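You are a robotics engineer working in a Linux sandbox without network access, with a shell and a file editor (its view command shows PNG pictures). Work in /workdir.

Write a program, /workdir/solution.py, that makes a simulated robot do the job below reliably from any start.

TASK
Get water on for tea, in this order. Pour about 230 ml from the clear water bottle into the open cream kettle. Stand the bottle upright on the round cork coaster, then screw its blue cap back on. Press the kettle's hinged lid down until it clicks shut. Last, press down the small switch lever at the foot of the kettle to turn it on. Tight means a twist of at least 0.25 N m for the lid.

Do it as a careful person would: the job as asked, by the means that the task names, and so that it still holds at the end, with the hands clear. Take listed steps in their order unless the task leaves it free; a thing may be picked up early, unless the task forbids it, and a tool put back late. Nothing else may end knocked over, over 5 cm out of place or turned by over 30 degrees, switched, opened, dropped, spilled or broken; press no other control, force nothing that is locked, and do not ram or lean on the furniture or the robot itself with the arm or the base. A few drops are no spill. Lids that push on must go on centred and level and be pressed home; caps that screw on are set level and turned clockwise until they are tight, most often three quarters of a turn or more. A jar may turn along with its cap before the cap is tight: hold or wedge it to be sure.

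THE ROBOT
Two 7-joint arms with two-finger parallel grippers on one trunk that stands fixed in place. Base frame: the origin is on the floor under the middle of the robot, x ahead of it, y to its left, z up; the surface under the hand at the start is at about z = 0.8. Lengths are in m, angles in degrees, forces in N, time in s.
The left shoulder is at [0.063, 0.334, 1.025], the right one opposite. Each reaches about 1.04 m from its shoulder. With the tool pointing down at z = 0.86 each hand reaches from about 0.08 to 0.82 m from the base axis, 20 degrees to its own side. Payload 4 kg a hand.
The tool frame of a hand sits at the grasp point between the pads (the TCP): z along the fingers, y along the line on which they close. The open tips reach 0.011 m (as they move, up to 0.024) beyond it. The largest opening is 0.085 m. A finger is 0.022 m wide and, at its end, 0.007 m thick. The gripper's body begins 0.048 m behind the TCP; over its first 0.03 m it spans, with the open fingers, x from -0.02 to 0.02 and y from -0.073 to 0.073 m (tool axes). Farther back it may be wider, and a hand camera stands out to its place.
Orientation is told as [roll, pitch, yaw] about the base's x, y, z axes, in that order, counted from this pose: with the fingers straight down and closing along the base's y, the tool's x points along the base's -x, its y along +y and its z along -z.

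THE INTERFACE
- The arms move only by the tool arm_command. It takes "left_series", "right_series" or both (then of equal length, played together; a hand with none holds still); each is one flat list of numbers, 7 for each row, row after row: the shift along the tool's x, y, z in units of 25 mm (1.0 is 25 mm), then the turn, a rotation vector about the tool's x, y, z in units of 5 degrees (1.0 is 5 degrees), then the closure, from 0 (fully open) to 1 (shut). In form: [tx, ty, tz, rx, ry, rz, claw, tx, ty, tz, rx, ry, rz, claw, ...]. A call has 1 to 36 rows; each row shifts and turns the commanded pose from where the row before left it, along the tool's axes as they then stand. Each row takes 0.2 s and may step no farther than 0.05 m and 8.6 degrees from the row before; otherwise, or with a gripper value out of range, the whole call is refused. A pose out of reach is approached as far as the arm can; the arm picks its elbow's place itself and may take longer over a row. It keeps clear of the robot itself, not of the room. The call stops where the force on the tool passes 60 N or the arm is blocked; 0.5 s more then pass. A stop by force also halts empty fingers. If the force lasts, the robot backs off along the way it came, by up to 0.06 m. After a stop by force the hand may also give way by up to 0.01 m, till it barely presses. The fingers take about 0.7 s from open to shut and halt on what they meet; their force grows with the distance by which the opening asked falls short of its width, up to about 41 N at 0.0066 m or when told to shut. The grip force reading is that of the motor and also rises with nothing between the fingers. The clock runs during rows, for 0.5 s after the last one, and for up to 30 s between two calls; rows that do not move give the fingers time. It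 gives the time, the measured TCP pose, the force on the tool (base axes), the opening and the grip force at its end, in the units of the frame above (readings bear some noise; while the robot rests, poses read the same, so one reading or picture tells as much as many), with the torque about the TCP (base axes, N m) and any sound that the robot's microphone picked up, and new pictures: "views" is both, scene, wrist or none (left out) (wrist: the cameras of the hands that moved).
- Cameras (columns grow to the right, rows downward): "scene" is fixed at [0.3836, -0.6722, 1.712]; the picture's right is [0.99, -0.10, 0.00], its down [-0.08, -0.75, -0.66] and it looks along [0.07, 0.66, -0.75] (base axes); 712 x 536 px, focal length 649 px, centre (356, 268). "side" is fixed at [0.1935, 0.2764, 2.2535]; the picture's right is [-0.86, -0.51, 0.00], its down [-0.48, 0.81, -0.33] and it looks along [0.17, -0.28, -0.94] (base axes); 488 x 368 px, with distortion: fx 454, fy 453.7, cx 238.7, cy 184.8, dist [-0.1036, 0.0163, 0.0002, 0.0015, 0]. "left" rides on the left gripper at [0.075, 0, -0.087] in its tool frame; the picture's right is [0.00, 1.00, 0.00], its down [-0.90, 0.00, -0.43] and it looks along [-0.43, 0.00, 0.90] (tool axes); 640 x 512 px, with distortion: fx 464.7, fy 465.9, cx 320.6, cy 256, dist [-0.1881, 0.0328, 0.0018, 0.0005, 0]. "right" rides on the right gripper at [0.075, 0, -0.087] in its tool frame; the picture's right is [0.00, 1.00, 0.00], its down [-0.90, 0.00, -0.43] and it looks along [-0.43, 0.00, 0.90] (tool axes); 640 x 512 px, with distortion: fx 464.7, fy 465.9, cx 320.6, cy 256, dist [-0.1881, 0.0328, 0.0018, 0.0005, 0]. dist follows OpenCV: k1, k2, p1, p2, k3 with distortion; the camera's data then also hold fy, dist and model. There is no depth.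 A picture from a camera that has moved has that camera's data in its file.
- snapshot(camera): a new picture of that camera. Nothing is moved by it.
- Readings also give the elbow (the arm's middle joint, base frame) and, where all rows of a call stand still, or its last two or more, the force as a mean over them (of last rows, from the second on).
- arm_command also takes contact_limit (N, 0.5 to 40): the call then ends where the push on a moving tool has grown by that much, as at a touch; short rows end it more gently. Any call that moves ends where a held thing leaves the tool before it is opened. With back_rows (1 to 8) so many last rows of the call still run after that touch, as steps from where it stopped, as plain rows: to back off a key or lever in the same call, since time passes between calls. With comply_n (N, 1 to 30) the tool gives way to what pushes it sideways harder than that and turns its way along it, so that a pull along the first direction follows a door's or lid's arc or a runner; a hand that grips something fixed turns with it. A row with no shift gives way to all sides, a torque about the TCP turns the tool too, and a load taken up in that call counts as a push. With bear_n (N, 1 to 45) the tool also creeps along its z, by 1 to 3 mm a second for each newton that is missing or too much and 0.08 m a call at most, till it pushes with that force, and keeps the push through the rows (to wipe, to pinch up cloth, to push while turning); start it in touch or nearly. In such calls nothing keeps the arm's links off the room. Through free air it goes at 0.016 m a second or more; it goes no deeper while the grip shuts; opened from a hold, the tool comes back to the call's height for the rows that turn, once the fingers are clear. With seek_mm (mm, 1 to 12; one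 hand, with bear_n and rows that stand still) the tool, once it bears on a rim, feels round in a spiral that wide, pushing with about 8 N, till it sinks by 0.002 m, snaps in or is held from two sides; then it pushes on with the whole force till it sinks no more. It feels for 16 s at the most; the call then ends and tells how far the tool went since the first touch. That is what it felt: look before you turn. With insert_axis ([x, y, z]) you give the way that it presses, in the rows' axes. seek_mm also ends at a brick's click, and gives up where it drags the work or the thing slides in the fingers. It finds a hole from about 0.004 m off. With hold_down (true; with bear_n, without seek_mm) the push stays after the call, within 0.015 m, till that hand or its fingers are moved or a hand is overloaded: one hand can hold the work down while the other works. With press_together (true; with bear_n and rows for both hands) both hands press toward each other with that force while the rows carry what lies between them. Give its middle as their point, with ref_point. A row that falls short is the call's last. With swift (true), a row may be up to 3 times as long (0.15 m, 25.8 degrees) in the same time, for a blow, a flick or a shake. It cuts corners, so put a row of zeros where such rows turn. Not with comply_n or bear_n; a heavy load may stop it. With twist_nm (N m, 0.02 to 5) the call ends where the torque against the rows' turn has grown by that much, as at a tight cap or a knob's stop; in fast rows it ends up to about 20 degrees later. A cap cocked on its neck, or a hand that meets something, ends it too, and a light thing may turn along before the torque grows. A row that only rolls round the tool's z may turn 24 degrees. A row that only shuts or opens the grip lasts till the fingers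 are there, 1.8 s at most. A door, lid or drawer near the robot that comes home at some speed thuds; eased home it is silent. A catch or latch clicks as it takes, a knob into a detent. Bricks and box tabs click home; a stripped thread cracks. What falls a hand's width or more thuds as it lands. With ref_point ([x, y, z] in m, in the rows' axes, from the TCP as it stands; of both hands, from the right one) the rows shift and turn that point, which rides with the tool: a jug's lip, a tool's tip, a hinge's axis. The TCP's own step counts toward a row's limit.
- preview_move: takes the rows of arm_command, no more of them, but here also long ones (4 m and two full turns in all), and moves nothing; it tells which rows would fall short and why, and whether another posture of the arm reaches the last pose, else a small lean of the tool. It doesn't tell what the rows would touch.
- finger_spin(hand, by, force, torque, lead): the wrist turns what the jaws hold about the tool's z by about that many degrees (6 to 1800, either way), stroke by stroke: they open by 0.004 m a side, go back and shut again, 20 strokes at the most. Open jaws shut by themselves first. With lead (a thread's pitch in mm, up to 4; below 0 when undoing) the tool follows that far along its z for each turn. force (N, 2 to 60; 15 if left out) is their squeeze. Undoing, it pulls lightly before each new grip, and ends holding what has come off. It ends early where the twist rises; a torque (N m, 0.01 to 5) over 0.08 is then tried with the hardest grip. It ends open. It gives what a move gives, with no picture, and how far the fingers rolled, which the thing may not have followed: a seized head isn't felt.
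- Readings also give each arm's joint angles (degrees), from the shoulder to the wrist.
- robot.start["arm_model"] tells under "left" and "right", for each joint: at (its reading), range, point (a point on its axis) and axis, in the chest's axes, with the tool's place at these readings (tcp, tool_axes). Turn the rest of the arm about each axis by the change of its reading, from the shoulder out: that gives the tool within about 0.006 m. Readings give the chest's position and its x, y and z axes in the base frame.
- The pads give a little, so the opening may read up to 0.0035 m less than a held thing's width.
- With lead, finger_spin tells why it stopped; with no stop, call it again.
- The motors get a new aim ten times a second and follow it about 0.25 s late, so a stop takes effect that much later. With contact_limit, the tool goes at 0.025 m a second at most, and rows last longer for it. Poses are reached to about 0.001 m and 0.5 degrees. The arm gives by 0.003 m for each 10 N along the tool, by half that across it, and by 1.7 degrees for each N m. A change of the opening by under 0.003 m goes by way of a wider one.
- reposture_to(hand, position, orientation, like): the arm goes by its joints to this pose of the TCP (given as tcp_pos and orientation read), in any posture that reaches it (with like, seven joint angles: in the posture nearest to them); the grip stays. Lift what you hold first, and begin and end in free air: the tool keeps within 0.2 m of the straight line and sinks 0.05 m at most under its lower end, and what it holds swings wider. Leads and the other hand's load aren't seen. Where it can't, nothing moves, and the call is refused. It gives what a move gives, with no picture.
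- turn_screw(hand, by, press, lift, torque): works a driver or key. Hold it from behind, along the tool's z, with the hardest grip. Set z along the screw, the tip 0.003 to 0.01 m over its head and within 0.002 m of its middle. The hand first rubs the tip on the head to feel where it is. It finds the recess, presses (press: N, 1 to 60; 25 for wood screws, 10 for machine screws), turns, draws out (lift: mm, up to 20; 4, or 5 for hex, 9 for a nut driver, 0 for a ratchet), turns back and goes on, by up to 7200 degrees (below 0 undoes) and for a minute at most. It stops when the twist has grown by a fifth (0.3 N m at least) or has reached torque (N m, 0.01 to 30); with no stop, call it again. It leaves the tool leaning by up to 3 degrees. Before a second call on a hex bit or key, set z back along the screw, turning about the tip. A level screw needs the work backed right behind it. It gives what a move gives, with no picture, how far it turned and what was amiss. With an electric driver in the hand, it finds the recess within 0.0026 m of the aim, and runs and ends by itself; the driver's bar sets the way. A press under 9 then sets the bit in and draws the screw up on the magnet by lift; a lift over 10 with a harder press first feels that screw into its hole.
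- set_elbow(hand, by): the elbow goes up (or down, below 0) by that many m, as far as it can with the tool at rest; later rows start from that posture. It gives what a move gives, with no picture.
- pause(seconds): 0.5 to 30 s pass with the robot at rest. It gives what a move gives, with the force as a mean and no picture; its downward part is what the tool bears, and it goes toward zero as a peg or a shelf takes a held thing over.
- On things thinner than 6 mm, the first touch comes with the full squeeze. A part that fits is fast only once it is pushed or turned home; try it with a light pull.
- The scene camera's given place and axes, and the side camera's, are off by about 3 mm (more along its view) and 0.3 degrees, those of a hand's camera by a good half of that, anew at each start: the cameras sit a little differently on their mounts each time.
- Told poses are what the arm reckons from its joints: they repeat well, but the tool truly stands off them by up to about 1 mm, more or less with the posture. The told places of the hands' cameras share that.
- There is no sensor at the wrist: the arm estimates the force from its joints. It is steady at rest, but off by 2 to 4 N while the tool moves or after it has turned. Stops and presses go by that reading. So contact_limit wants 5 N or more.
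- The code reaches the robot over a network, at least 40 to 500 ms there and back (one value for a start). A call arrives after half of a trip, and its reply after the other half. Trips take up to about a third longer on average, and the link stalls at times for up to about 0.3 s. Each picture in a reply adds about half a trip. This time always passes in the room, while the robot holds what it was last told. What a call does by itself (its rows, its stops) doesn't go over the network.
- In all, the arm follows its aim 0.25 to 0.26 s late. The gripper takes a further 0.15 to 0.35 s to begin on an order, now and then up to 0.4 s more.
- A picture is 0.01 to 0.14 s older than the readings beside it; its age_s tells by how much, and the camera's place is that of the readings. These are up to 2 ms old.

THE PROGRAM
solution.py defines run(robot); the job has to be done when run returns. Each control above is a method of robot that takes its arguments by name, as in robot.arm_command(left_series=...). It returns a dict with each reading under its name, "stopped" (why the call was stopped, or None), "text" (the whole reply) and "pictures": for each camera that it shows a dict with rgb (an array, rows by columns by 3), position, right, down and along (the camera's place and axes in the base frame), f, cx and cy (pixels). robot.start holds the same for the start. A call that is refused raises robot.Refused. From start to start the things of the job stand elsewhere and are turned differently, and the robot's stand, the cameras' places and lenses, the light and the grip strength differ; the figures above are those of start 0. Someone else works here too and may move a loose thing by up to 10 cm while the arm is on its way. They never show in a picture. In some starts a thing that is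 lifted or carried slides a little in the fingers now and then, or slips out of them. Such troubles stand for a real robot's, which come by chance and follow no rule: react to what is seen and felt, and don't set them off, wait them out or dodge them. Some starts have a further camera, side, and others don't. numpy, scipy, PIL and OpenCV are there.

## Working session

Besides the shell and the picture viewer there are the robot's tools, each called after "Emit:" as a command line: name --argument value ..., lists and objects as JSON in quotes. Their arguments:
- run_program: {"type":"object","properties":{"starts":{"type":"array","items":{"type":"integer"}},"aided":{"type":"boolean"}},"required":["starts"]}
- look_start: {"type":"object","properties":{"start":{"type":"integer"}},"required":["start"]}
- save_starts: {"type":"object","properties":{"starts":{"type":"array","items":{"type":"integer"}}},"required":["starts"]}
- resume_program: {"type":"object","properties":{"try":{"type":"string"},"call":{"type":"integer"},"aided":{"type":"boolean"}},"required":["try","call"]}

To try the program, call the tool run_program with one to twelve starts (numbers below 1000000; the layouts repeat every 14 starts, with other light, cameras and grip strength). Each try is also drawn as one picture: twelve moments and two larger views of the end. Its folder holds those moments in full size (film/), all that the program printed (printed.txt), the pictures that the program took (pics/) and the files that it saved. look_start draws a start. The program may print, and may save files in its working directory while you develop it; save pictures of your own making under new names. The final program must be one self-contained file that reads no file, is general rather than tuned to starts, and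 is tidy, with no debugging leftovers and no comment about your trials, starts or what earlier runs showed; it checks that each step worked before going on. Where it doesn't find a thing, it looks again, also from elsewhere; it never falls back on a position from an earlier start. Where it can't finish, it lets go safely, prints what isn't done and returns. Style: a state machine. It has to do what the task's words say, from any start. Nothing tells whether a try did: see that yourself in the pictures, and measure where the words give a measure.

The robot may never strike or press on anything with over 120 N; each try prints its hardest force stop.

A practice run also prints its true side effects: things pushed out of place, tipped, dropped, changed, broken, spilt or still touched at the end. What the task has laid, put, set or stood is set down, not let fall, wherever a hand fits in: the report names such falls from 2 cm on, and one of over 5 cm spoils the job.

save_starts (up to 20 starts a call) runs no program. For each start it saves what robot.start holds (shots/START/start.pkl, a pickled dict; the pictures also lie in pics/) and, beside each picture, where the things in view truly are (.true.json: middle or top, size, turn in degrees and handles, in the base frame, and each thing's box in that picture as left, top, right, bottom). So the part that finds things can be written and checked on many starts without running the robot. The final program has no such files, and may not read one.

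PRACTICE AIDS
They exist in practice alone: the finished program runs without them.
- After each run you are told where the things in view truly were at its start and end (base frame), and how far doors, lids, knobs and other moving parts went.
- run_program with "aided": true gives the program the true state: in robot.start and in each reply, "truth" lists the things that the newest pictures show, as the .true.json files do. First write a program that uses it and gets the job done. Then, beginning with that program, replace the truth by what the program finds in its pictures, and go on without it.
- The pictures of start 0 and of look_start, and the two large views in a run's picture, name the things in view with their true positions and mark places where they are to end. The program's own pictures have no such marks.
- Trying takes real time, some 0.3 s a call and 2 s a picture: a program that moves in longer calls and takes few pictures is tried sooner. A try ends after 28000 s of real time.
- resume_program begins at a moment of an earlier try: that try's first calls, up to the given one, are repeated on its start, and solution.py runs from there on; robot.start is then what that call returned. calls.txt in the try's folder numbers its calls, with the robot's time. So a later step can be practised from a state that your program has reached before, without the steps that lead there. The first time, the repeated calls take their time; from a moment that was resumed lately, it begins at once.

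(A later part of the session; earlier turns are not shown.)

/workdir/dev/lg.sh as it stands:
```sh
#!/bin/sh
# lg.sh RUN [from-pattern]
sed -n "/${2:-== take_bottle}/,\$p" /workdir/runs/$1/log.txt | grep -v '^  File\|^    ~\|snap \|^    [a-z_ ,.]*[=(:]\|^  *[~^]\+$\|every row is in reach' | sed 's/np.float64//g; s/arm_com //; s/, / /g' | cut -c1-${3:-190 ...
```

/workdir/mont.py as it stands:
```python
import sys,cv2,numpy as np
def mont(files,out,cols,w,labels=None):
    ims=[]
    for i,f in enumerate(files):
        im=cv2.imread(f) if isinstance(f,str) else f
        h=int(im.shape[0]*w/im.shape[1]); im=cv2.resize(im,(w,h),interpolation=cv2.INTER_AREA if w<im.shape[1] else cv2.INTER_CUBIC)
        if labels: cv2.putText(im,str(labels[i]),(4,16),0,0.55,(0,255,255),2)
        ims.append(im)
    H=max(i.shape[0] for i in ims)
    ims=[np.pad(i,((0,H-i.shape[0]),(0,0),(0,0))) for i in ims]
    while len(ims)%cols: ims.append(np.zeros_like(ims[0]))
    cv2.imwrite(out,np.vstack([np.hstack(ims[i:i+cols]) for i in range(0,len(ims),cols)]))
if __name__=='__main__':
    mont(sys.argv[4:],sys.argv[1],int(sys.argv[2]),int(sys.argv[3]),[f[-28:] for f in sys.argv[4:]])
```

```bash
cd /workdir && cat dev/src/c_match.py dev/src/d_clutter.py; cat dev/dbg.py; cat dev/x_faults.py dev/att2.py
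```

```text
# ---------------------------------------------------------------- finding things

class Marks:
    """Probes on a thing, in its own frame: a channel is higher at each high point than at its low points.

    A probe counts only from the side that its normal faces; a zero normal faces all sides.
    """

    def __init__(self, channel, contrast, high, lows, normals=None):
        self.channel, self.contrast = channel, contrast
        self.points = np.array([high, *lows], np.float32)
        self.normals = np.zeros_like(high) if normals is None else normals

    def agreement(self, view, places, axes):
        """For each place of the thing: the summed agreement (-1 to 1 a probe), and the probes seen and facing."""
        points, normals = self.points @ axes.T, self.normals @ axes.T
        facing = (view.origin - places) @ normals.T >= (points[0] * normals).sum(axis=1)
        values = view.sample(getattr(view, self.channel), places[:, None, None] + points)
        step = np.clip((values[:, 0] - values[:, 1:].max(axis=1)) / self.contrast, -1, 1)
        seen = facing & np.isfinite(step)
        return np.array([np.where(seen, step, 0).sum(axis=1), seen.sum(axis=1), facing.sum(axis=1)])


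def votes(shape, view, places, axes):
    """How well a shape (a list of Marks) fits each place in one view, and how much of it is seen there."""
    fit_and_share = np.zeros((2, len(places)))
    pixels = view.project(places + axes @ shape[0].points[0].mean(axis=0))
    near = np.flatnonzero((np.abs(pixels - view.centre) < 1.3 * view.centre).all(axis=1))
    for chunk in np.array_split(near, len(near) // 4000 + 1) if len(near) else []:
        counts = sum(marks.agreement(view, places[chunk], axes) for marks in shape)
        fit_and_share[:, chunk] = counts[:2] / np.maximum(counts[2], 1)
    return fit_and_share


def score(shape, views, places, axes=np.eye(3), doubt=0.0):
    """How well a shape fits each place in these views, from -1 to 1; few views count for less by the doubt."""
    fit, share = sum(votes(shape, view, np.atleast_2d(places), axes) for view in views)
    return fit / np.maximum(share + doubt, 0.7)


def grid(centre, reach, pitch):
    """Places on a grid round a centre, out to a reach along x, y and z."""
    lines = (pitch * np.arange(-round(r / pitch), round(r / pitch) + 1) for r in reach)
    return centre + np.stack(np.meshgrid(*lines), axis=-1).reshape(-1, 3)


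def refine(thing, views, place, margin, free, axes):
    """Moves a thing along the free axes to its best fit, with probes ever closer to its edges."""
    finest = max(0.0004, 1.5 * min(np.linalg.norm(view.origin - place) / view.focal[0] for view in views))
    while True:
        shape = thing(margin)
        for _ in range(4):
            places = grid(place, 0.75 * margin * free, margin / 4)
            place, before = places[score(shape, views, places, axes).argmax()], place
            if np.abs(place - before).max() < 0.6 * margin:
                break
        if margin <= finest:
            return place
        margin = max(margin / 2, finest)


def search(thing, views, centre, reach, margin, axes=np.eye(3)):
    """The place round a centre that fits a thing best, and its score."""
    shape, doubt = thing(margin), 0.15 * (len(views) - 1)
    places = grid(centre, reach, margin)
    scores = score(shape, views, places, axes, doubt)
    found, enough = [], 0.7 * scores.max()
    while len(found) < 3 and scores.max() >= enough:
        peak = places[scores.argmax()]
        scores[np.linalg.norm(places - peak, axis=1) < 4 * margin] = -1
        place = refine(thing, views, peak, margin, np.sign(reach), axes)
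        found.append((place, score(shape, views, place, axes, doubt)[0]))
    return max(found, key=lambda entry: entry[1], default=(centre, 0.0))


def outline(channel, contrast, radius, bottom, top, margin, count=16):
    """The outline of an upright cylinder seen from above: its near bottom edge and its far top edge."""
    out = np.tile(level(np.arange(count) * 360 / count), (2, 1))
    side = np.repeat([[1], [-1]], count, axis=0)
    edge = radius * out + np.where(side > 0, bottom, top) * UP
    return Marks(channel, contrast, edge - margin * out, [edge + margin * out], side * out)


def cap_shape(margin):
    return [outline("blue", 0.5, CAP_RADIUS, 0, CAP_HEIGHT, margin)]


def coaster_shape(margin):
    return [outline("cork", 0.5, COASTER_RADIUS, 0, COASTER_HEIGHT, margin, 24)]


def ring_shape(margin):
    """The blue ring on the bottle's neck, about its own middle: one line from afar, two edges from close by."""
    count = 12 if margin > 0.002 else 24
    out = np.tile(level(np.arange(count) * 360 / count), (2, 1))
    side = np.repeat([[1], [-1]], count, axis=0)
    away = out - side * UP
    outer, inner = RING_RADIUS * out - 0.002 * side * UP, 0.0133 * out + 0.002 * side * UP
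    if margin > 0.002:
        return [Marks("blue", 0.25, (outer + inner) / 2, [outer + margin * away, inner - margin * away], side * out)]
    return [Marks("blue", 0.4, edge - step * away, [edge + step * away], side * out)
            for edge, step in ((outer, 0.7 * margin), (inner, -0.7 * margin))]


def kettle_foot(margin):
    out = level(np.arange(0, 360, 15))
    edge = 0.08 * out + 0.036 * UP
    return [Marks("light", 1.0, edge - margin * out, [edge + margin * out], out)]


def kettle_rim(margin):
    out = level(np.r_[45:140:15, -45:-140:-15])
    edge = 0.0555 * out + KETTLE_HEIGHT * UP
    return [Marks("light", 0.7, edge + min(margin, 0.003) * out, [edge - margin * out])]


def open_lid():
    """The top of the dark lid as it stands open, against the wall."""
    out, raised = level(np.arange(-45, 46, 15)), turn([0, -1, 0], LID_OPEN)
    high, low = (LID_HINGE + ([0.064, 0, 0.003] + radius * out) @ raised.T for radius in (0.075, 0.05))
    return [Marks("light", 0.4, high, [low])]


def kettle_gauge(margin):
    out, across = level(78.3), level(168.3)
    middle = np.linspace(0.075 * out + 0.066 * UP, 0.065 * out + 0.153 * UP, 8)
    side = np.repeat([across, -across], 8, axis=0)
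    edge = np.tile(middle, (2, 1)) + 0.0124 * side
    return [Marks("light", 0.4, edge + margin * side, [edge - margin * side], np.tile(out, (16, 1)))]


def water_shape(margin):
    out = level(np.arange(0, 360, 6))
    return [Marks("cool", 0.08, (0.0302 - margin) * out, [(0.0302 + margin) * out])]


def find(thing, views, centre, reach, margin, least, name, axes=np.eye(3)):
    """The place round a centre that fits a thing best, if it fits well enough."""
    place, fit = search(thing, views, centre, reach, margin, axes)
    require(fit > least, f"{name} is not to be seen")
    return place


def spot(thing, views, height, margin, slack, least, name):
    """Roughly where a thing is on the table. The views do not quite agree, so each has some margins of slack."""
    places, shape = grid(TABLE_MIDDLE, TABLE_REACH, margin), thing(margin)
    rows, window = len(np.unique(places[:, 1])), (2 * slack + 1, 2 * slack + 1)
    tallies = [votes(shape, view, places + height * UP, np.eye(3)).reshape(2, rows, -1) for view in views]
    scores = sum(cv2.dilate(fit, np.ones(window)) for fit, _ in tallies)
    scores /= sum(share for _, share in tallies) + 0.135 * len(views)
    best = cv2.blur(scores, window).argmax()
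    require(scores.flat[best] > least, f"{name} is not to be seen")
    return places[best]


def find_bottle(view, foot, reach):
    ring = find(ring_shape, [view], foot + RING_HEIGHT * UP, (reach, reach, 0), 0.003, 0.3, "the bottle")
    return ring - RING_HEIGHT * UP


def find_held_ring(view):
    """The held bottle's lean about the pads and its ring's height above them, from a view in the grip's frame."""
    fits = {lean: search(ring_shape, [view.in_frame(np.zeros(3), turn([0, 1, 0], lean))],
                         (RING_HEIGHT - GRIP_HEIGHT - 0.006) * UP, (0, 0.003, 0.012), 0.003)
            for lean in np.arange(-21, 22, 1.5)}
    lean = max(fits, key=lambda lean: fits[lean][1])
    require(fits[lean][1] > 0.25, "the held bottle is not to be seen")
    return np.array([lean, fits[lean][0][2]])


def find_kettle(views, centre, reach):
    """The kettle's place and heading, and whether its lid is open."""
    def body(margin):
        return kettle_foot(margin) + [outline("light", -0.7, 0.059, KETTLE_HEIGHT, KETTLE_HEIGHT, margin + 0.004)]

    def shut(margin):
        return kettle_foot(margin) + kettle_gauge(margin)

    def opened(margin):
        return shut(margin) + kettle_rim(margin)

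    def gauge_fit(heading, margin=0.004):
        return score(kettle_gauge(margin), views, place, turn(UP, heading), 0.15 * len(views))[0]

    place = find(body, views, centre, reach, 0.006, 0.35, "the kettle")
    heading = max(np.arange(-180, 180, 1.5), key=gauge_fit)
    require(gauge_fit(heading) > 0.25, "the kettle's water gauge is not to be seen")
    axes, in_the_level = turn(UP, heading), np.array([1, 1, 0])
    place = refine(opened, views, place, 0.004, in_the_level, axes)
    is_open = sum(score(shape, views, place, axes)[0] for shape in (open_lid(), kettle_rim(0.003))) > 0.72
    if not is_open:
        place = refine(shut, views, place, 0.004, in_the_level, axes)
    return place, max(heading + np.arange(-4, 4.1, 0.5), key=lambda other: gauge_fit(other, 0.002)), is_open


def is_capped(view, foot):
    """Whether the top of the bottle that stands there looks more like its cap than like its bare ring."""
    cap, ring = (search(thing, [view], foot + height * UP, (0.015, 0.015, 0), 0.003)[1]
                 for thing, height in ((cap_shape, CAP_SEAT_HEIGHT), (ring_shape, RING_HEIGHT)))
    return cap > max(ring, 0.4)


def is_lit(view, paddle):
    """Whether a blue lamp shines on the switch's paddle."""
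    points = grid(paddle, (0.025, 0.025, 0), 0.001)[None]
    blue, light = (view.sample(channel, points) for channel in (view.blue, view.light))
    return np.any((blue > np.nanmedian(blue) + 0.3) & (light > np.nanmedian(light) + 0.4))


# ---------------------------------------------------------------- mapping the clutter

FLAT_CAMERA = np.array([[230.0, 0, 175], [0, 230, 135], [0, 0, 1]])
FLAT_SIZE = (350, 270)


def stereo_points(view, others):
    """Points of the room at which other views match a view's texture, found by a sweep through depth."""
    rays = np.dstack([*np.meshgrid(*map(np.arange, FLAT_SIZE)), np.ones(FLAT_SIZE[::-1])])
    rays = rays @ np.linalg.inv(FLAT_CAMERA).T
    flat = [each.sample(each.soft, each.origin + rays @ each.axes.T) for each in (view, *others)]
    rays = rays @ view.axes.T

    def window(image):
        return cv2.boxFilter(image, -1, (5, 5))

    def moments(image):
        whole = window(np.isfinite(image).astype(np.float32)) > 0.99
        image = cv2.patchNaNs(image.copy(), 0)
        mean = window(image)
        return image, mean, whole / np.sqrt(np.abs(window(image * image) - mean * mean) + 3e-4)

    image, mean, gain = moments(flat[0])
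    nearness = np.linspace(1 / 0.85, 1 / 0.2, 120)
    fits = np.empty((len(nearness), *image.shape), np.float32)
    for fit, inverse in zip(fits, nearness):
        first = second = np.zeros_like(image)
        for other, picture in zip(others, flat[1:]):
            plane = other.axes.T @ (view.axes + inverse * np.outer(view.origin - other.origin, UP))
            warped = cv2.warpPerspective(picture, FLAT_CAMERA @ plane @ np.linalg.inv(FLAT_CAMERA), FLAT_SIZE,
                                         flags=cv2.INTER_LINEAR | cv2.WARP_INVERSE_MAP, borderValue=np.nan)
            image2, mean2, gain2 = moments(warped)
            match = (window(image * image2) - mean * mean2) * gain * gain2
            first, second = np.maximum(first, match), np.maximum(second, np.minimum(first, match))
        fit[:] = (first + second) / 2
    best, top = fits.argmax(axis=0), fits.max(axis=0)
    fits[np.abs(np.arange(len(nearness), dtype=np.int16)[:, None, None] - best.astype(np.int16)) <= 4] = 0
    sure = (top > 0.75) & (top > fits.max(axis=0) + 0.05)
    return view.origin + rays[sure] / nearness[best[sure], None]


def neighbours(points, radius):
    return cKDTree(points).query_ball_point(points, radius, return_length=True)


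def map_clutter(sweeps):
    """The points above the table on which three views agree, without specks; a sweep is a camera's row of views."""
    clouds = []
    for views in sweeps:
        for view in views:
            others = sorted(views, key=lambda other: np.linalg.norm(other.origin - view.origin))[1:4]
            points = stereo_points(view, others)
            clouds.append(points[points[:, 2] > TABLE_Z + 0.025])
    points = np.vstack(clouds)
    votes = sum(cKDTree(cloud).query(points, distance_upper_bound=0.005)[0] < np.inf for cloud in clouds)
    cells = np.unique(np.round(points[votes >= 3] / 0.004), axis=0) * 0.004
    cells = cells[neighbours(cells, 0.013) >= 16]
    return cells[(cells[:, 2] < TABLE_Z + 0.13) | (neighbours(cells, 0.03) >= 40)]


class Clutter:
    """What stands on the table, as columns under the mapped points, and the wall behind them."""

    def __init__(self, points):
        self.points = points
        self.wall_x = np.percentile(points[:, 0], 98) if len(points) else np.inf

    def remove(self, place, radius, height):
        inside = np.linalg.norm((self.points - place)[:, :2], axis=1) < radius
        self.points = self.points[~(inside & (self.points[:, 2] < place[2] + height))]
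        self.__dict__.pop("columns", None)

    def add(self, points):
        self.points = np.vstack([self.points, points])
        self.__dict__.pop("columns", None)

    @cached_property
    def columns(self):
        layers = [self.points, [[0, 0, 0]]]
        for height in np.arange(TABLE_Z + 0.02, 1.2, 0.008):
            feet = np.unique(self.points[self.points[:, 2] > height, :2], axis=0)
            layers.append(np.column_stack([feet, np.full(len(feet), height)]))
        return cKDTree(np.vstack(layers))

    def clearance(self, poses, spheres):
        """The least room that the spheres of a hand have on the way through these poses."""
        centres = np.array([place + spheres[:, :3] @ axes.T for place, axes in along(poses, 0.02, 10)])
        room = np.minimum(self.columns.query(centres, distance_upper_bound=0.1)[0], self.wall_x - centres[..., 0])
        return (room - spheres[:, 3]).min()


# ================= development log
import os,time,traceback,pickle
_L=open('log.txt','w')
def log(*a): print(*a,file=_L,flush=True)
np.set_printoptions(suppress=True,precision=4,linewidth=220)
class _Spy:
    def __init__(s,r): s.r=r; s.start=r.start; s.Refused=r.Refused; s.n=0; s.seen={}
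    def __getattr__(s,name):
        f=getattr(s.r,name)
        def call(**kw):
            s.n+=1
            try: r=f(**kw)
            except s.Refused as e: log(s.n,name,'REFUSED',e); s.n-=1; raise
            if name=='snapshot':
                log(s.n,'snap',kw['camera'])
                for t in r.get('truth') or []:
                    c=t.get('centre',t.get('top')); k=t['name']+str(np.round(t['size'][0],2) if t['name']=='lid' else '')
                    if c is None: continue
                    if k=='coaster': c=c[:2]
                    if k in s.seen and .002<np.abs(np.subtract(c,s.seen[k])).max() and (t['name'] in('water bottle','coaster','kettle','lid') or np.abs(np.subtract(c,s.seen[k])).max()<.12): log('      TRUTH',k,s.seen[k],'->',c,t.get('tilt',''))
                    s.seen[k]=c
                return r
            h=kw.get('hand') or ('left' if 'left_series' in kw else 'right')
            x=[l[:200] for l in r['text'].split('\n') if l and not l.startswith(('left_','right_','chest','clock','truth')) and 'joints allow' not in l]
            if name=='preview_move': log(s.n,'preview',h,x)
            else: log(s.n,name[:7],h[0],'t',r['clock'],r[h+'_tcp_pos'],'w',r[h+'_gripper_width'],'q',[round(q) for q in r[h+'_joint angles']],'F',r[h+'_contact_force'],{k:v for k,v in kw.items() if 'series' not in k and k not in('hand','position','orientation','like')} or '',x or '')
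            return r
        return call
def _wrap(owner,name,show):
    f=getattr(owner,name) if owner else globals()[name]
    def g(*a,**k):
        r=f(*a,**k); log('   ',name,show(a,r)); return r
    setattr(owner,name,g) if owner else globals().__setitem__(name,g)
_search=search
def search(*a):
    r=_search(*a)
    if a[3][0] or a[0].__name__!='ring_shape': log('    search %s %s fit %.2f d %s'%(a[0].__name__,r[0],r[1],((r[0]-a[2])*1000).round(1)))
    return r
_wrap(None,'find_kettle',lambda a,r:r)
_wrap(Hand,'wait',lambda a,r:'tilt %.2f'%np.degrees(np.arccos((a[0].axes@GRIP_FRAME)[2,2])))
_wrap(None,'is_lit',lambda a,r:r)
_wrap(None,'is_capped',lambda a,r:r)
_wrap(Job,'ranked',lambda a,r:[(k,round(a[0].clutter.clearance(a[1][k],a[2])*1000)) for k in r[:5]])
_wrap(Job,'carrying_way',lambda a,r:(r,round(a[0].right.arm.ease(a[0].right.joints,[a[0].right.pose,*a[1][r]]),2)))
_wrap(Hand,'set_out',lambda a,r:(r,round(a[0].arm.ease(a[0].joints,a[1]),2)))
_wrap(Job,'look_at_held_bottle',lambda a,r:(float(a[0].lean),round(float(a[0].slid)*1000,1),r[1]*1000))
_wrap(None,'spot',lambda a,r:(a[6],r))
_wrap(None,'find_held_ring',lambda a,r:r)
_wrap(Job,'look_at_held_cap',lambda a,r:a[0].cap_in_hand)
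for _s in State:
    def _mk(n,f):
        def g(self):
            log('==',n,'after call',self.robot.n,'cpu',round(time.process_time()),'lean',self.lean,'full',self.full_ml)
            pickle.dump({k:(v.points if k=='clutter' and v else None if k=='setbacks' else [x.value for x in v] if k=='done' else v) for k,v in self.__dict__.items() if k not in('robot','left','right')}|{'closures':(self.left.closure,self.right.closure)},open(f'job_{self.robot.n}_{n}.pkl','wb'))
            try: return f(self)
            except Setback as e: log('!! SETBACK',n,e); raise
        return g
    setattr(Job,_s.value,_mk(_s.value,getattr(Job,_s.value)))
_run=run
def run(robot):
    try:
        if 'RESUME' in globals():
            spy=_Spy(robot); spy.start={**robot.pause(seconds=.5),'arm_model':ARM_MODEL}; spy.n=RESUME_N+1; job=Job(spy); d=pickle.loads(RESUME)
            job.left.closure,job.right.closure=d.pop('closures'); d['clutter']=d['clutter'] is not None and Clutter(d['clutter']) or None
            d.pop('setbacks',0); d['done']={State(x) for x in d['done']}; job.__dict__.update(d); job.run(State(RESUME_STATE))
        else: _run(_Spy(robot))
    except Exception: t=traceback.format_exc(); log(t); print(t[-300:])

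# ---- injected faults (development only)
_LAY={1:(.773,.127),3:(.701,.12),4:(.702,.113),5:(.802,.168)}
_CO={0:(.428,.259),1:(.476,.31),2:(.408,.293),3:(.525,.263),4:(.447,.356),5:(.583,.396)}
_F={'k':None,'armed':True}
_survey=Job.survey
def _s(self):
    r=_survey(self)
    if _F['k'] is None:
        k=[k for k in _LAY if apart(_LAY[k],self.bottle)<.015 and apart(_CO[k],self.coaster)<.014]
        _F['k']=k[0] if k else -1; log('FAULT',_F['k']); print('fault',_F['k'])
        if _F['k'] in(1,4): self.done.add(State.POUR)
        if _F['k']==3: self.bottle=self.bottle+[0.0,-.07,0]
        if _F['k']==4: self.cap=self.cap+[-.01,-.06,0]; self.coaster=self.coaster+[.03,.07,0]
        if _F['k']==5: self.kettle=self.kettle+[-.03,-.03,0]
    return r
Job.survey=_s
_screw=Job.screw_cap
def _sc(self):
    if _F['k']==0 and _F['armed']:
        _F['armed']=False; self.cap_is_in_thread=True
        self.left.order("finger_spin", hand="left", by=130, force=20, torque=CAP_TORQUE, lead=CAP_LEAD)
        raise Setback('injected: cocked')
    return _screw(self)
Job.screw_cap=_sc
_lc=Job.look_at_held_cap
def _l(self):
    if _F['armed'] and (_F['k']==1 and self.left.place[2]<.9 or _F['k']==2 and self.left.place[2]>1):
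        _F['armed']=False
        if _F['k']==1: self.left.shift(.025*UP)
        self.left.grip(CAP_OPEN); self.left.grip(SHUT)
    return _lc(self)
Job.look_at_held_cap=_l
ATTEMPTS=3
ATTEMPTS = 2
```

```bash
cd /workdir && dev/lg.sh 022_start46 '== take_cap' 200 | tail -120; ls runs/022_start46 runs/022_start46/pics | tail -60
```

```text
== take_cap after call 55 cpu 21 lean -6.0 full 401.9584261895754
56 l t 127.8 [0.4205 0.5401 1.2194] w 0.0492 q [-11 -20 12 110 14 40 -12] F [1.1 -3.3 0.1]  
    ranked [(-180 15) (-190 14) (-10 12) (0 14) (10 13)]
57 l t 132.7 [0.419 0.1619 1.1107] w 0.0492 q [32 11 9 82 -2 87 67] F [0.6 -2.2 0.7]  
58 l t 136.0 [0.5684 0.1642 1.0811] w 0.0492 q [15 32 -5 57 2 91 160] F [-1.5 0.6 -0.7]  
    search cap_shape [0.5601 0.1288 0.8   ] fit 0.03 d [ -7.9 -34.2   0. ]
!! SETBACK take_cap the cap is not to be seen
== recover after call 59 cpu 22 lean -6.0 full 401.9584261895754
60 l t 139.2 [0.4187 0.1638 1.2193] w 0.0492 q [21 13 -6 60 1 107 154] F [-0.6 -0.5 -0.1]  
61 repostu l t 148.4 [0.4201 0.5398 1.2201] w 0.0492 q [-12 -20 11 110 13 40 -11] F [0.7 -4.8 0.4]  
62 repostu r t 149.3 [0.4201 -0.3601 1.2197] w 0.0851 q [3 -27 7 114 -1 44 6] F [0.3 0.6 -2.0]  
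63 l t 150.7 [0.4201 0.5398 1.22] w 0.0851 q [-12 -20 12 110 12 40 -11] F [0.0 -4.5 0.7]  
64 r t 151.6 [0.4201 -0.3601 1.2197] w 0.0851 q [3 -27 7 114 -1 44 6] F [0.3 0.6 -1.6]  
== survey after call 64 cpu 22 lean -6.0 full 401.9584261895754
65 r t 152.7 [0.3697 -0.3586 1.2273] w 0.0851 q [7 -36 12 115 -2 49 12] F [0.4 -0.4 -0.1]  
67 r t 154.6 [0.4347 -0.2532 1.2302] w 0.0851 q [4 -28 -5 118 -4 32 2] F [-0.7 -0.7 -1.7]  
69 r t 156.5 [0.3687 -0.1559 1.228] w 0.0851 q [1 -30 -22 112 -5 46 -8] F [0.6 -0.3 -1.0]  
71 r t 158.3 [0.4314 -0.0482 1.2297] w 0.0851 q [-16 -20 -48 108 2 30 -20] F [0.1 -0.5 -2.2]  
73 r t 160.0 [0.3682 0.0493 1.2267] w 0.0851 q [-27 -20 -71 96 3 43 -28] F [0.7 -0.2 -1.0]  
75 r t 163.4 [0.4219 -0.3602 1.221] w 0.0851 q [2 -27 8 113 -2 44 7] F [-0.8 0.3 -1.4]  
76 l t 165.0 [0.3701 0.4386 1.2262] w 0.0851 q [16 -36 29 112 1 51 21] F [0.4 -3.6 0.7]  
78 l t 166.9 [0.4342 0.3332 1.2303] w 0.0851 q [17 -30 17 118 -4 34 14] F [0.9 -2.6 1.0]  
80 l t 168.7 [0.3689 0.2356 1.228] w 0.0851 q [10 -33 -4 115 -4 47 2] F [1.1 -4.0 1.2]  
82 l t 170.5 [0.4322 0.1278 1.23] w 0.0851 q [4 -22 -21 114 -2 30 -7] F [2.0 -2.5 0.4]  
84 l t 172.2 [0.3687 0.0321 1.2272] w 0.0851 q [-2 -21 -42 105 1 41 -19] F [1.6 -2.5 0.9]  
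86 l t 176.1 [0.4221 0.5396 1.2202] w 0.0851 q [-15 -19 10 109 10 40 -8] F [0.5 -5.4 0.0]  
    search body [ 0.5975 -0.1983  0.8   ] fit 0.74 d [ -12.5 -273.3    0. ]
== take_cap after call 86 cpu 37 lean -6.0 full 401.9584261895754
87 l t 191.7 [0.4218 0.5393 1.2199] w 0.0492 q [-16 -19 9 109 10 40 -9] F [0.6 -5.0 -0.1]  
    ranked [(-120 16) (-130 14) (-190 13) (-110 11) (-140 10)]
88 l t 195.6 [0.4197 0.2226 1.1104] w 0.0492 q [17 8 1 86 0 86 44] F [-0.7 -2.7 1.4]  
89 l t 198.1 [0.5785 0.2241 1.0796] w 0.0492 q [9 31 -6 58 3 91 107] F [-0.9 -1.7 0.7]  
    search cap_shape [0.5778 0.2188 0.8   ] fit 1.00 d [-0.2 -4.2  0. ]
91 l t 205.1 [0.5775 0.219 0.9298] w 0.0492 q [8 36 -6 79 4 66 105] F [0.2 0.3 0.9] {'contact_limit': 12} 
    search cap_shape [0.578  0.2188 0.8   ] fit 1.00 d [0.2 0.  0. ]
93 l t 208.9 [0.5777 0.2181 0.8594] w 0.0492 q [8 40 -6 84 5 56 104] F [0.9 -0.6 0.3] {'contact_limit': 12} 
    search cap_shape [0.5783 0.2192 0.8   ] fit 0.98 d [0.3 0.4 0. ]
95 l t 211.2 [0.578 0.2192 0.8262] w 0.0492 q [9 43 -5 86 4 51 105] F [-0.8 0.9 -0.1] {'contact_limit': 12} 
    search cap_shape [0.5787 0.2194 0.8   ] fit 0.99 d [0.4 0.3 0. ]
97 l t 213.4 [0.5781 0.2191 0.8264] w 0.0313 q [9 43 -5 86 4 51 105] F [-0.4 0.7 -0.2]  
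98 l t 214.7 [0.5791 0.2194 0.838] w 0.0313 q [9 42 -5 85 4 53 105] F [0.1 0.0 -1.3]  
99 l t 217.4 [0.579 0.2199 1.0807] w 0.0313 q [8 31 -8 58 4 91 105] F [-0.7 0.1 -2.4]  
      TRUTH lid0.03 [0.58 0.22 0.806] -> [0.58 0.221 1.06] 0
    search cap_shape [0.5785 0.2207 1.0543] fit 0.87 d [-1.   0.5  0. ]
    look_at_held_cap [-0.0005  0.0008  0.0264]
== set_cap after call 100 cpu 37 lean -6.0 full 401.9584261895754
101 l t 224.5 [0.4443 0.3299 1.08] w 0.0313 q [28 10 34 90 -6 81 -83] F [1.1 -0.9 -1.4]  
102 r t 225.4 [0.4219 -0.36 1.2213] w 0.0851 q [2 -27 7 113 -2 44 7] F [-0.6 0.2 -0.7]  
    ranked [(50 76) (45 78) (55 76) (40 81) (60 76)]
103 repostu r t 229.1 [0.361 0.0324 1.2199] w 0.0851 q [49 -15 -1 115 -1 20 1] F [0.0 -0.1 -2.2]  
104 r t 232.8 [0.3616 0.2514 1.0164] w 0.0851 q [47 30 -33 111 121 37 -126] F [0.6 0.0 -0.9]  
      TRUTH lid0.03 [0.58 0.221 1.06] -> [0.445 0.329 1.064] 0
    search ring_shape [0.4441 0.3523 1.007 ] fit 0.91 d [-0.9  1.3  0. ]
106 r t 237.0 [0.4057 0.3054 0.975] w 0.0851 q [48 41 -31 100 124 36 -122] F [-0.5 0.3 -0.4] {'contact_limit': 12} 
    search ring_shape [0.4441 0.3523 1.007 ] fit 0.91 d [0. 0. 0.]
108 r t 240.0 [0.4326 0.3385 0.952] w 0.0851 q [49 47 -30 92 126 34 -122] F [0.3 -0.6 -0.8] {'contact_limit': 12} 
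    search ring_shape [0.4441 0.3523 1.007 ] fit 0.92 d [0. 0. 0.]
110 r t 241.9 [0.4403 0.3489 0.9341] w 0.0851 q [48 56 -32 96 150 52 -139] F [-0.5 0.1 0.4] {'contact_limit': 12} 
111 r t 244.0 [0.4411 0.3484 0.9347] w 0.0589 q [47 56 -32 96 151 52 -140] F [-0.1 -0.5 3.2]  
    search ring_shape [0.4432 0.3549 1.007 ] fit 0.79 d [-0.9  2.6  0. ]
113 r t 245.1 [0.4415 0.3476 0.9345] w 0.0589 q [47 56 -32 97 151 52 -140] F [-0.7 0.9 3.3]  
114 r t 246.0 [0.4413 0.3468 0.9346] w 0.0589 q [47 56 -32 97 151 52 -140] F [-1.6 1.2 2.4]  
    search cap_shape [0.4454 0.3277 1.0536] fit 0.70 d [ 0.3 -1.7  0. ]
    look_at_held_cap [-0.0022  0.001   0.0264]
    search ring_shape [0.4432 0.3526 1.007 ] fit 0.81 d [-0.9  0.3  0. ]
116 l t 247.8 [0.4422 0.355 1.0573] w 0.0308 q [25 11 35 94 -7 77 -79] F [-0.1 -1.8 -0.7]  
117 l t 250.7 [0.4425 0.3548 1.0415] w 0.0308 q [25 12 35 96 -7 74 -78] F [-0.4 0.8 0.4] {'contact_limit': 5} ["stopped in row 11 (left hand): the force on the tool changed by as much as was asked; th
== screw_cap after call 117 cpu 38 lean 0.0 full 401.9584261895754
118 finger_ l t 293.7 [0.4428 0.3502 1.0397] w 0.0465 q [8 11 14 96 -3 74 15] F [0.6 1.2 0.1] {'by': 360 'force': 20 'torque': 0.5 'lead': 2.7} ['heard: thud' 'fingers rolled: 250.0' 'strokes: 4' 'sto
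119 l t 295.1 [0.4428 0.3502 1.0397] w 0.0492 q [8 11 14 96 -3 74 15] F [0.6 1.2 0.1]  
120 l t 296.4 [0.4426 0.3501 1.0804] w 0.0492 q [8 10 14 90 -2 81 14] F [0.0 0.5 -0.4]  
121 r t 297.6 [0.4425 0.346 0.9348] w 0.0849 q [47 56 -32 97 151 52 -140] F [-1.7 -1.2 0.8]  
122 r t 299.6 [0.3982 0.2933 0.975] w 0.0849 q [46 47 -36 110 148 57 -141] F [-0.1 0.3 1.1]  
      TRUTH lid0.03 [0.445 0.329 1.064] -> [0.456 0.461 0.808] 2
    search cap_shape [0.4359 0.3423 1.01  ] fit 0.63 d [ -7.3 -10.3   0. ]
    search ring_shape [0.44   0.3492 1.007 ] fit 0.15 d [-3.2 -3.4  0. ]
    is_capped True
124 l t 302.0 [0.4206 0.3498 1.2197] w 0.0492 q [8 8 14 66 -2 106 14] F [0.6 0.9 -0.1]  
125 repostu l t 306.2 [0.4197 0.5399 1.2195] w 0.0492 q [-13 -19 11 110 12 40 -11] F [0.9 -0.7 0.4]  
126 r t 309.4 [0.3245 0.2064 1.2201] w 0.0849 q [40 7 -41 109 100 30 -107] F [-1.6 0.0 0.6]  
127 repostu r t 316.0 [0.4194 -0.36 1.2202] w 0.0849 q [4 -27 8 114 -1 44 6] F [0.4 1.4 0.4]  
== shut_lid after call 127 cpu 38 lean 0.0 full 401.9584261895754
128 r t 316.9 [0.4199 -0.36 1.2202] w 0.0849 q [4 -27 8 114 -1 44 6] F [0.2 0.9 0.7]  
129 r t 318.5 [0.4276 -0.2775 1.1848] w 0.0849 q [30 -28 26 121 -11 35 30] F [0.1 0.5 1.0]  
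131 r t 320.6 [0.4119 -0.184 1.1856] w 0.0849 q [-28 -32 -45 115 1 38 -29] F [-0.4 -0.8 1.1]  
    search body [ 0.5968 -0.1983  0.8   ] fit 0.79 d [0.3 0.9 0. ]
133 r t 322.9 [0.4118 -0.1836 1.1855] w 0.0 q [-27 -31 -44 115 1 38 -29] F [-0.3 -0.3 0.9]  
    ranked [(-40 25) (-20 26) (-60 23)]
134 r t 325.4 [0.42 -0.3002 1.2197] w 0.0 q [17 -7 29 87 -21 85 60] F [-0.5 1.6 0.7]  
135 r t 327.5 [0.5887 -0.3011 1.1489] w 0.0 q [10 18 30 74 -35 80 70] F [-1.8 0.7 0.9]  
136 r t 332.8 [0.593 -0.1705 1.0773] w 0.0 q [26 19 27 86 -33 60 59] F [0.1 1.1 0.5]  ['heard: click']
137 r t 333.9 [0.5977 -0.1876 1.0817] w 0.0 q [24 19 27 85 -34 62 61] F [-1.3 2.9 0.6]  
138 r t 336.9 [0.5985 -0.1887 1.0677] w 0.0 q [23 20 27 87 -34 60 63] F [0.4 -0.8 2.0] {'contact_limit': 10} ["stopped in row 12 (right hand): the force on the tool changed by as much as was asked; th
139 r t 338.2 [0.5981 -0.1883 1.1082] w 0.0 q [23 19 27 81 -32 66 59] F [0.7 -1.5 -0.9]  
140 r t 341.3 [0.4205 -0.1888 1.2207] w 0.0 q [30 -7 19 88 -14 77 38] F [1.1 -2.0 -1.6]  
141 repostu r t 343.9 [0.4193 -0.3604 1.2201] w 0.0 q [3 -27 8 114 -1 44 6] F [0.9 -2.3 -0.9]  
142 r t 345.7 [0.4195 -0.3603 1.22] w 0.0851 q [3 -27 7 114 -1 44 6] F [1.0 -2.1 -0.9]  
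143 r t 347.2 [0.4306 -0.2762 1.1857] w 0.0851 q [30 -28 26 121 -13 34 30] F [1.9 -2.2 -0.6]  
      TRUTH kettle lid [0.6 -0.255 1.072] -> [0.601 -0.206 1.015] 
145 r t 349.3 [0.4143 -0.1832 1.1848] w 0.0851 q [-29 -32 -46 115 1 38 -28] F [1.0 -3.2 0.1]  
    search body [ 0.5981 -0.1985  0.8   ] fit 0.74 d [-0.8 -0.1  0. ]
== switch_on after call 146 cpu 38 lean 0.0 full 401.9584261895754
147 r t 351.6 [0.4143 -0.1828 1.1849] w 0.0 q [-28 -31 -45 115 1 38 -28] F [0.5 -2.8 0.5]  
148 r t 354.3 [0.4742 -0.2768 1.1495] w 0.0 q [16 2 29 93 -27 75 69] F [1.6 -1.7 -0.7]  
149 r t 355.2 [0.4733 -0.2785 1.1392] w 0.0 q [16 2 29 94 -27 73 70] F [1.6 -2.1 0.2]  
    is_lit False
151 r t 359.1 [0.4932 -0.2539 0.8758] w 0.0 q [8 24 19 122 -62 36 112] F [0.2 -1.3 -0.6]  
152 r t 362.0 [0.493 -0.2528 0.8559] w 0.0 q [6 27 17 124 -67 34 118] F [-0.7 0.3 1.1] {'contact_limit': 8} ['heard: click']
153 r t 364.6 [0.4747 -0.2794 1.1389] w 0.0 q [14 2 27 94 -28 73 70] F [0.5 -0.4 -0.6]  
      TRUTH kettle switch [0.503 -0.258 0.838] -> [0.504 -0.257 0.829] 
    is_lit True
155 r t 367.0 [0.4195 -0.2791 1.2196] w 0.0 q [15 -6 25 86 -22 86 61] F [0.4 -1.6 0.0]  
156 repostu r t 370.7 [0.4199 -0.3598 1.2199] w 0.0 q [3 -27 8 114 -1 44 6] F [0.5 -2.2 0.0]  
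064_left.json
064_left.png
065_left.json
065_left.png
076_left.json
076_left.png
084_right.json
084_right.png
086_right.json
086_right.png
089_right.json
089_right.png
091_right.json
091_right.png
093_right.json
093_right.png
097_left.json
097_left.png
099_left.json
099_left.png
101_left.json
101_left.png
103_left.json
103_left.png
105_left.json
105_left.png
112_left.json
112_left.png
115_left.json
115_left.png
117_left.json
117_left.png
119_left.json
119_left.png
124_left.json
124_left.png
130_left.json
130_left.png
132_left.json
132_left.png
134_left.json
134_left.png
138_left.json
138_left.png
141_left.json
141_left.png
150_right.json
150_right.png
158_right.json
158_right.png
160_right.json
160_right.png
174_right.json
174_right.png
176_right.json
176_right.png
180_right.json
180_right.png
185_right.json
185_right.png
```

```bash
cd /workdir && grep -A3 '^117 \|^118 ' runs/022_start46/log.txt | cut -c1-900; ls runs/022_start46; cat dev/data.py; grep -n 'finger_spin' runs/022_start46/calls.txt | cut -c1-400
```

```text
117 arm_com l t 250.7 [0.4425, 0.3548, 1.0415] w 0.0308 q [25, 12, 35, 96, -7, 74, -78] F [-0.4, 0.8, 0.4] {'contact_limit': 5} ["stopped in row 11 (left hand): the force on the tool changed by as much as was asked; the commanded pose now lies on the row's line, as far along as the tool got"]
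== screw_cap after call 117 cpu 38 lean 0.0 full 401.9584261895754
118 finger_ l t 293.7 [0.4428, 0.3502, 1.0397] w 0.0465 q [8, 11, 14, 96, -3, 74, 15] F [0.6, 1.2, 0.1] {'by': 360, 'force': 20, 'torque': 0.5, 'lead': 2.7} ['heard: thud', 'fingers rolled: 250.0', 'strokes: 4', 'stopped: the twist at the wrist rose to the torque asked for']
119 arm_com l t 295.1 [0.4428, 0.3502, 1.0397] w 0.0492 q [8, 11, 14, 96, -3, 74, 15] F [0.6, 1.2, 0.1]  
120 arm_com l t 296.4 [0.4426, 0.3501, 1.0804] w 0.0492 q [8, 10, 14, 90, -2, 81, 14] F [0.0, 0.5, -0.4]  
121 arm_com r t 297.6 [0.4425, 0.346, 0.9348] w 0.0849 q [47, 56, -32, 97, 151, 52, -140] F [-1.7, -1.2, 0.8]  
calls.txt
film
film.png
job_0_start.pkl
job_100_set_cap.pkl
job_117_screw_cap.pkl
job_127_shut_lid.pkl
job_146_switch_on.pkl
job_24_take_bottle.pkl
job_2_survey.pkl
job_38_stand_bottle.pkl
job_55_take_cap.pkl
job_59_recover.pkl
job_64_survey.pkl
job_86_take_cap.pkl
log.txt
pics
printed.txt
solution.py
import sys,glob,json,pickle,os,time,warnings
warnings.filterwarnings('ignore')
sys.path.insert(0,'/workdir')
for f in sorted(glob.glob('/workdir/dev/src/*.py')): exec(compile(open(f).read(),f,'exec'))
from mont import mont
np.set_printoptions(suppress=True,precision=4,linewidth=200)
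def pic(fn):
    fn=fn.replace('.png',''); d=json.load(open(fn+'.json')); d['rgb']=cv2.imread(fn+'.png')[:,:,::-1].copy(); return d
def survey(s):
    d=f'/workdir/runs/{"010" if s in (1,6) else "011"}_start{s}'
    f=sorted(x for x in glob.glob(d+'/pics/*.png') if x.endswith(('left.png','right.png')) and '/000_' not in x)
    return [View(pic(x),.085) for x in f]
def truth(s):
    th={}
    for f in glob.glob(f'/workdir/shots/{s}/pics/*.true.json'):
        for t in json.load(open(f))['things']: th[t['name']]=t
    k=np.array(th['kettle']['centre'][:2])+[0,.034]; off=np.round((k-[.55,-.25])/.05)*.05
    return dict(bottle=np.array(th['water bottle']['centre'][:2]),coaster=np.array(th['coaster'].get('top',th['coaster'].get('centre'))[:2]),kettle=k,cap=off+[.53,.17],off=off)
def show(fn,im): cv2.imwrite('/workdir/v/'+fn,np.clip(im,0,255).astype('u1')[...,::-1] if im.ndim==3 else np.clip(im,0,255).astype('u1'))
def toolpose(v):
    """tool pose from a view, by the nominal mount"""
    c2t=(np.array([[0,1,0],[-1,0,0],[0,0,1]])@turn([0,1,0],CAMERA_PITCH)).T
    R=v.axes@c2t.T; return v.origin-R@CAMERA_MOUNT,R
import re
def snaps(run):
    """(state, side, file, opening, following log lines) for each snapshot of a run"""
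    d='/workdir/runs/'+run; out=[]; st=None; w={'l':.085,'r':.085}; pos={}
    files={s:[f for f in sorted(glob.glob(d+f'/pics/*_{s}.png')) if '/000_' not in f] for s in('left','right','scene','side')}
    L=open(d+'/log.txt').read().split('\n'); tr={}
    for i,l in enumerate(L):
        if l.startswith('=='): st=l.split()[1]
        m=re.match(r'\d+ \w+ ([lr]) t [\d.]+ (\[.*?\]) w ([\d.]+)',l)
        if m: w[m[1]]=float(m[3]); pos[m[1]]=np.array(eval(m[2]))
        m=re.match(r'\d+ snap (\w+)',l)
        if m:
            j=i+1
            while j<len(L) and L[j].startswith('  '): j+=1
            for x in L[i+1:j]:
                t=re.match(r' +TRUTH (.*?) \[.*-> (\[.*?\])',x)
                if t: tr[t[1]]=np.array(eval(t[2]))
            out.append(dict(state=st,side=m[1],file=files[m[1]].pop(0),w=w.get(m[1][0],.085),pos=pos.get(m[1][0]),after='\n'.join(L[i+1:j]),truth=dict(tr),n=int(l.split()[0])))
    return out
def runs(*pre): return [os.path.basename(d) for p in pre for d in sorted(glob.glob(f'/workdir/runs/{p}*'))]
118:118 293.7 s finger_spin
```

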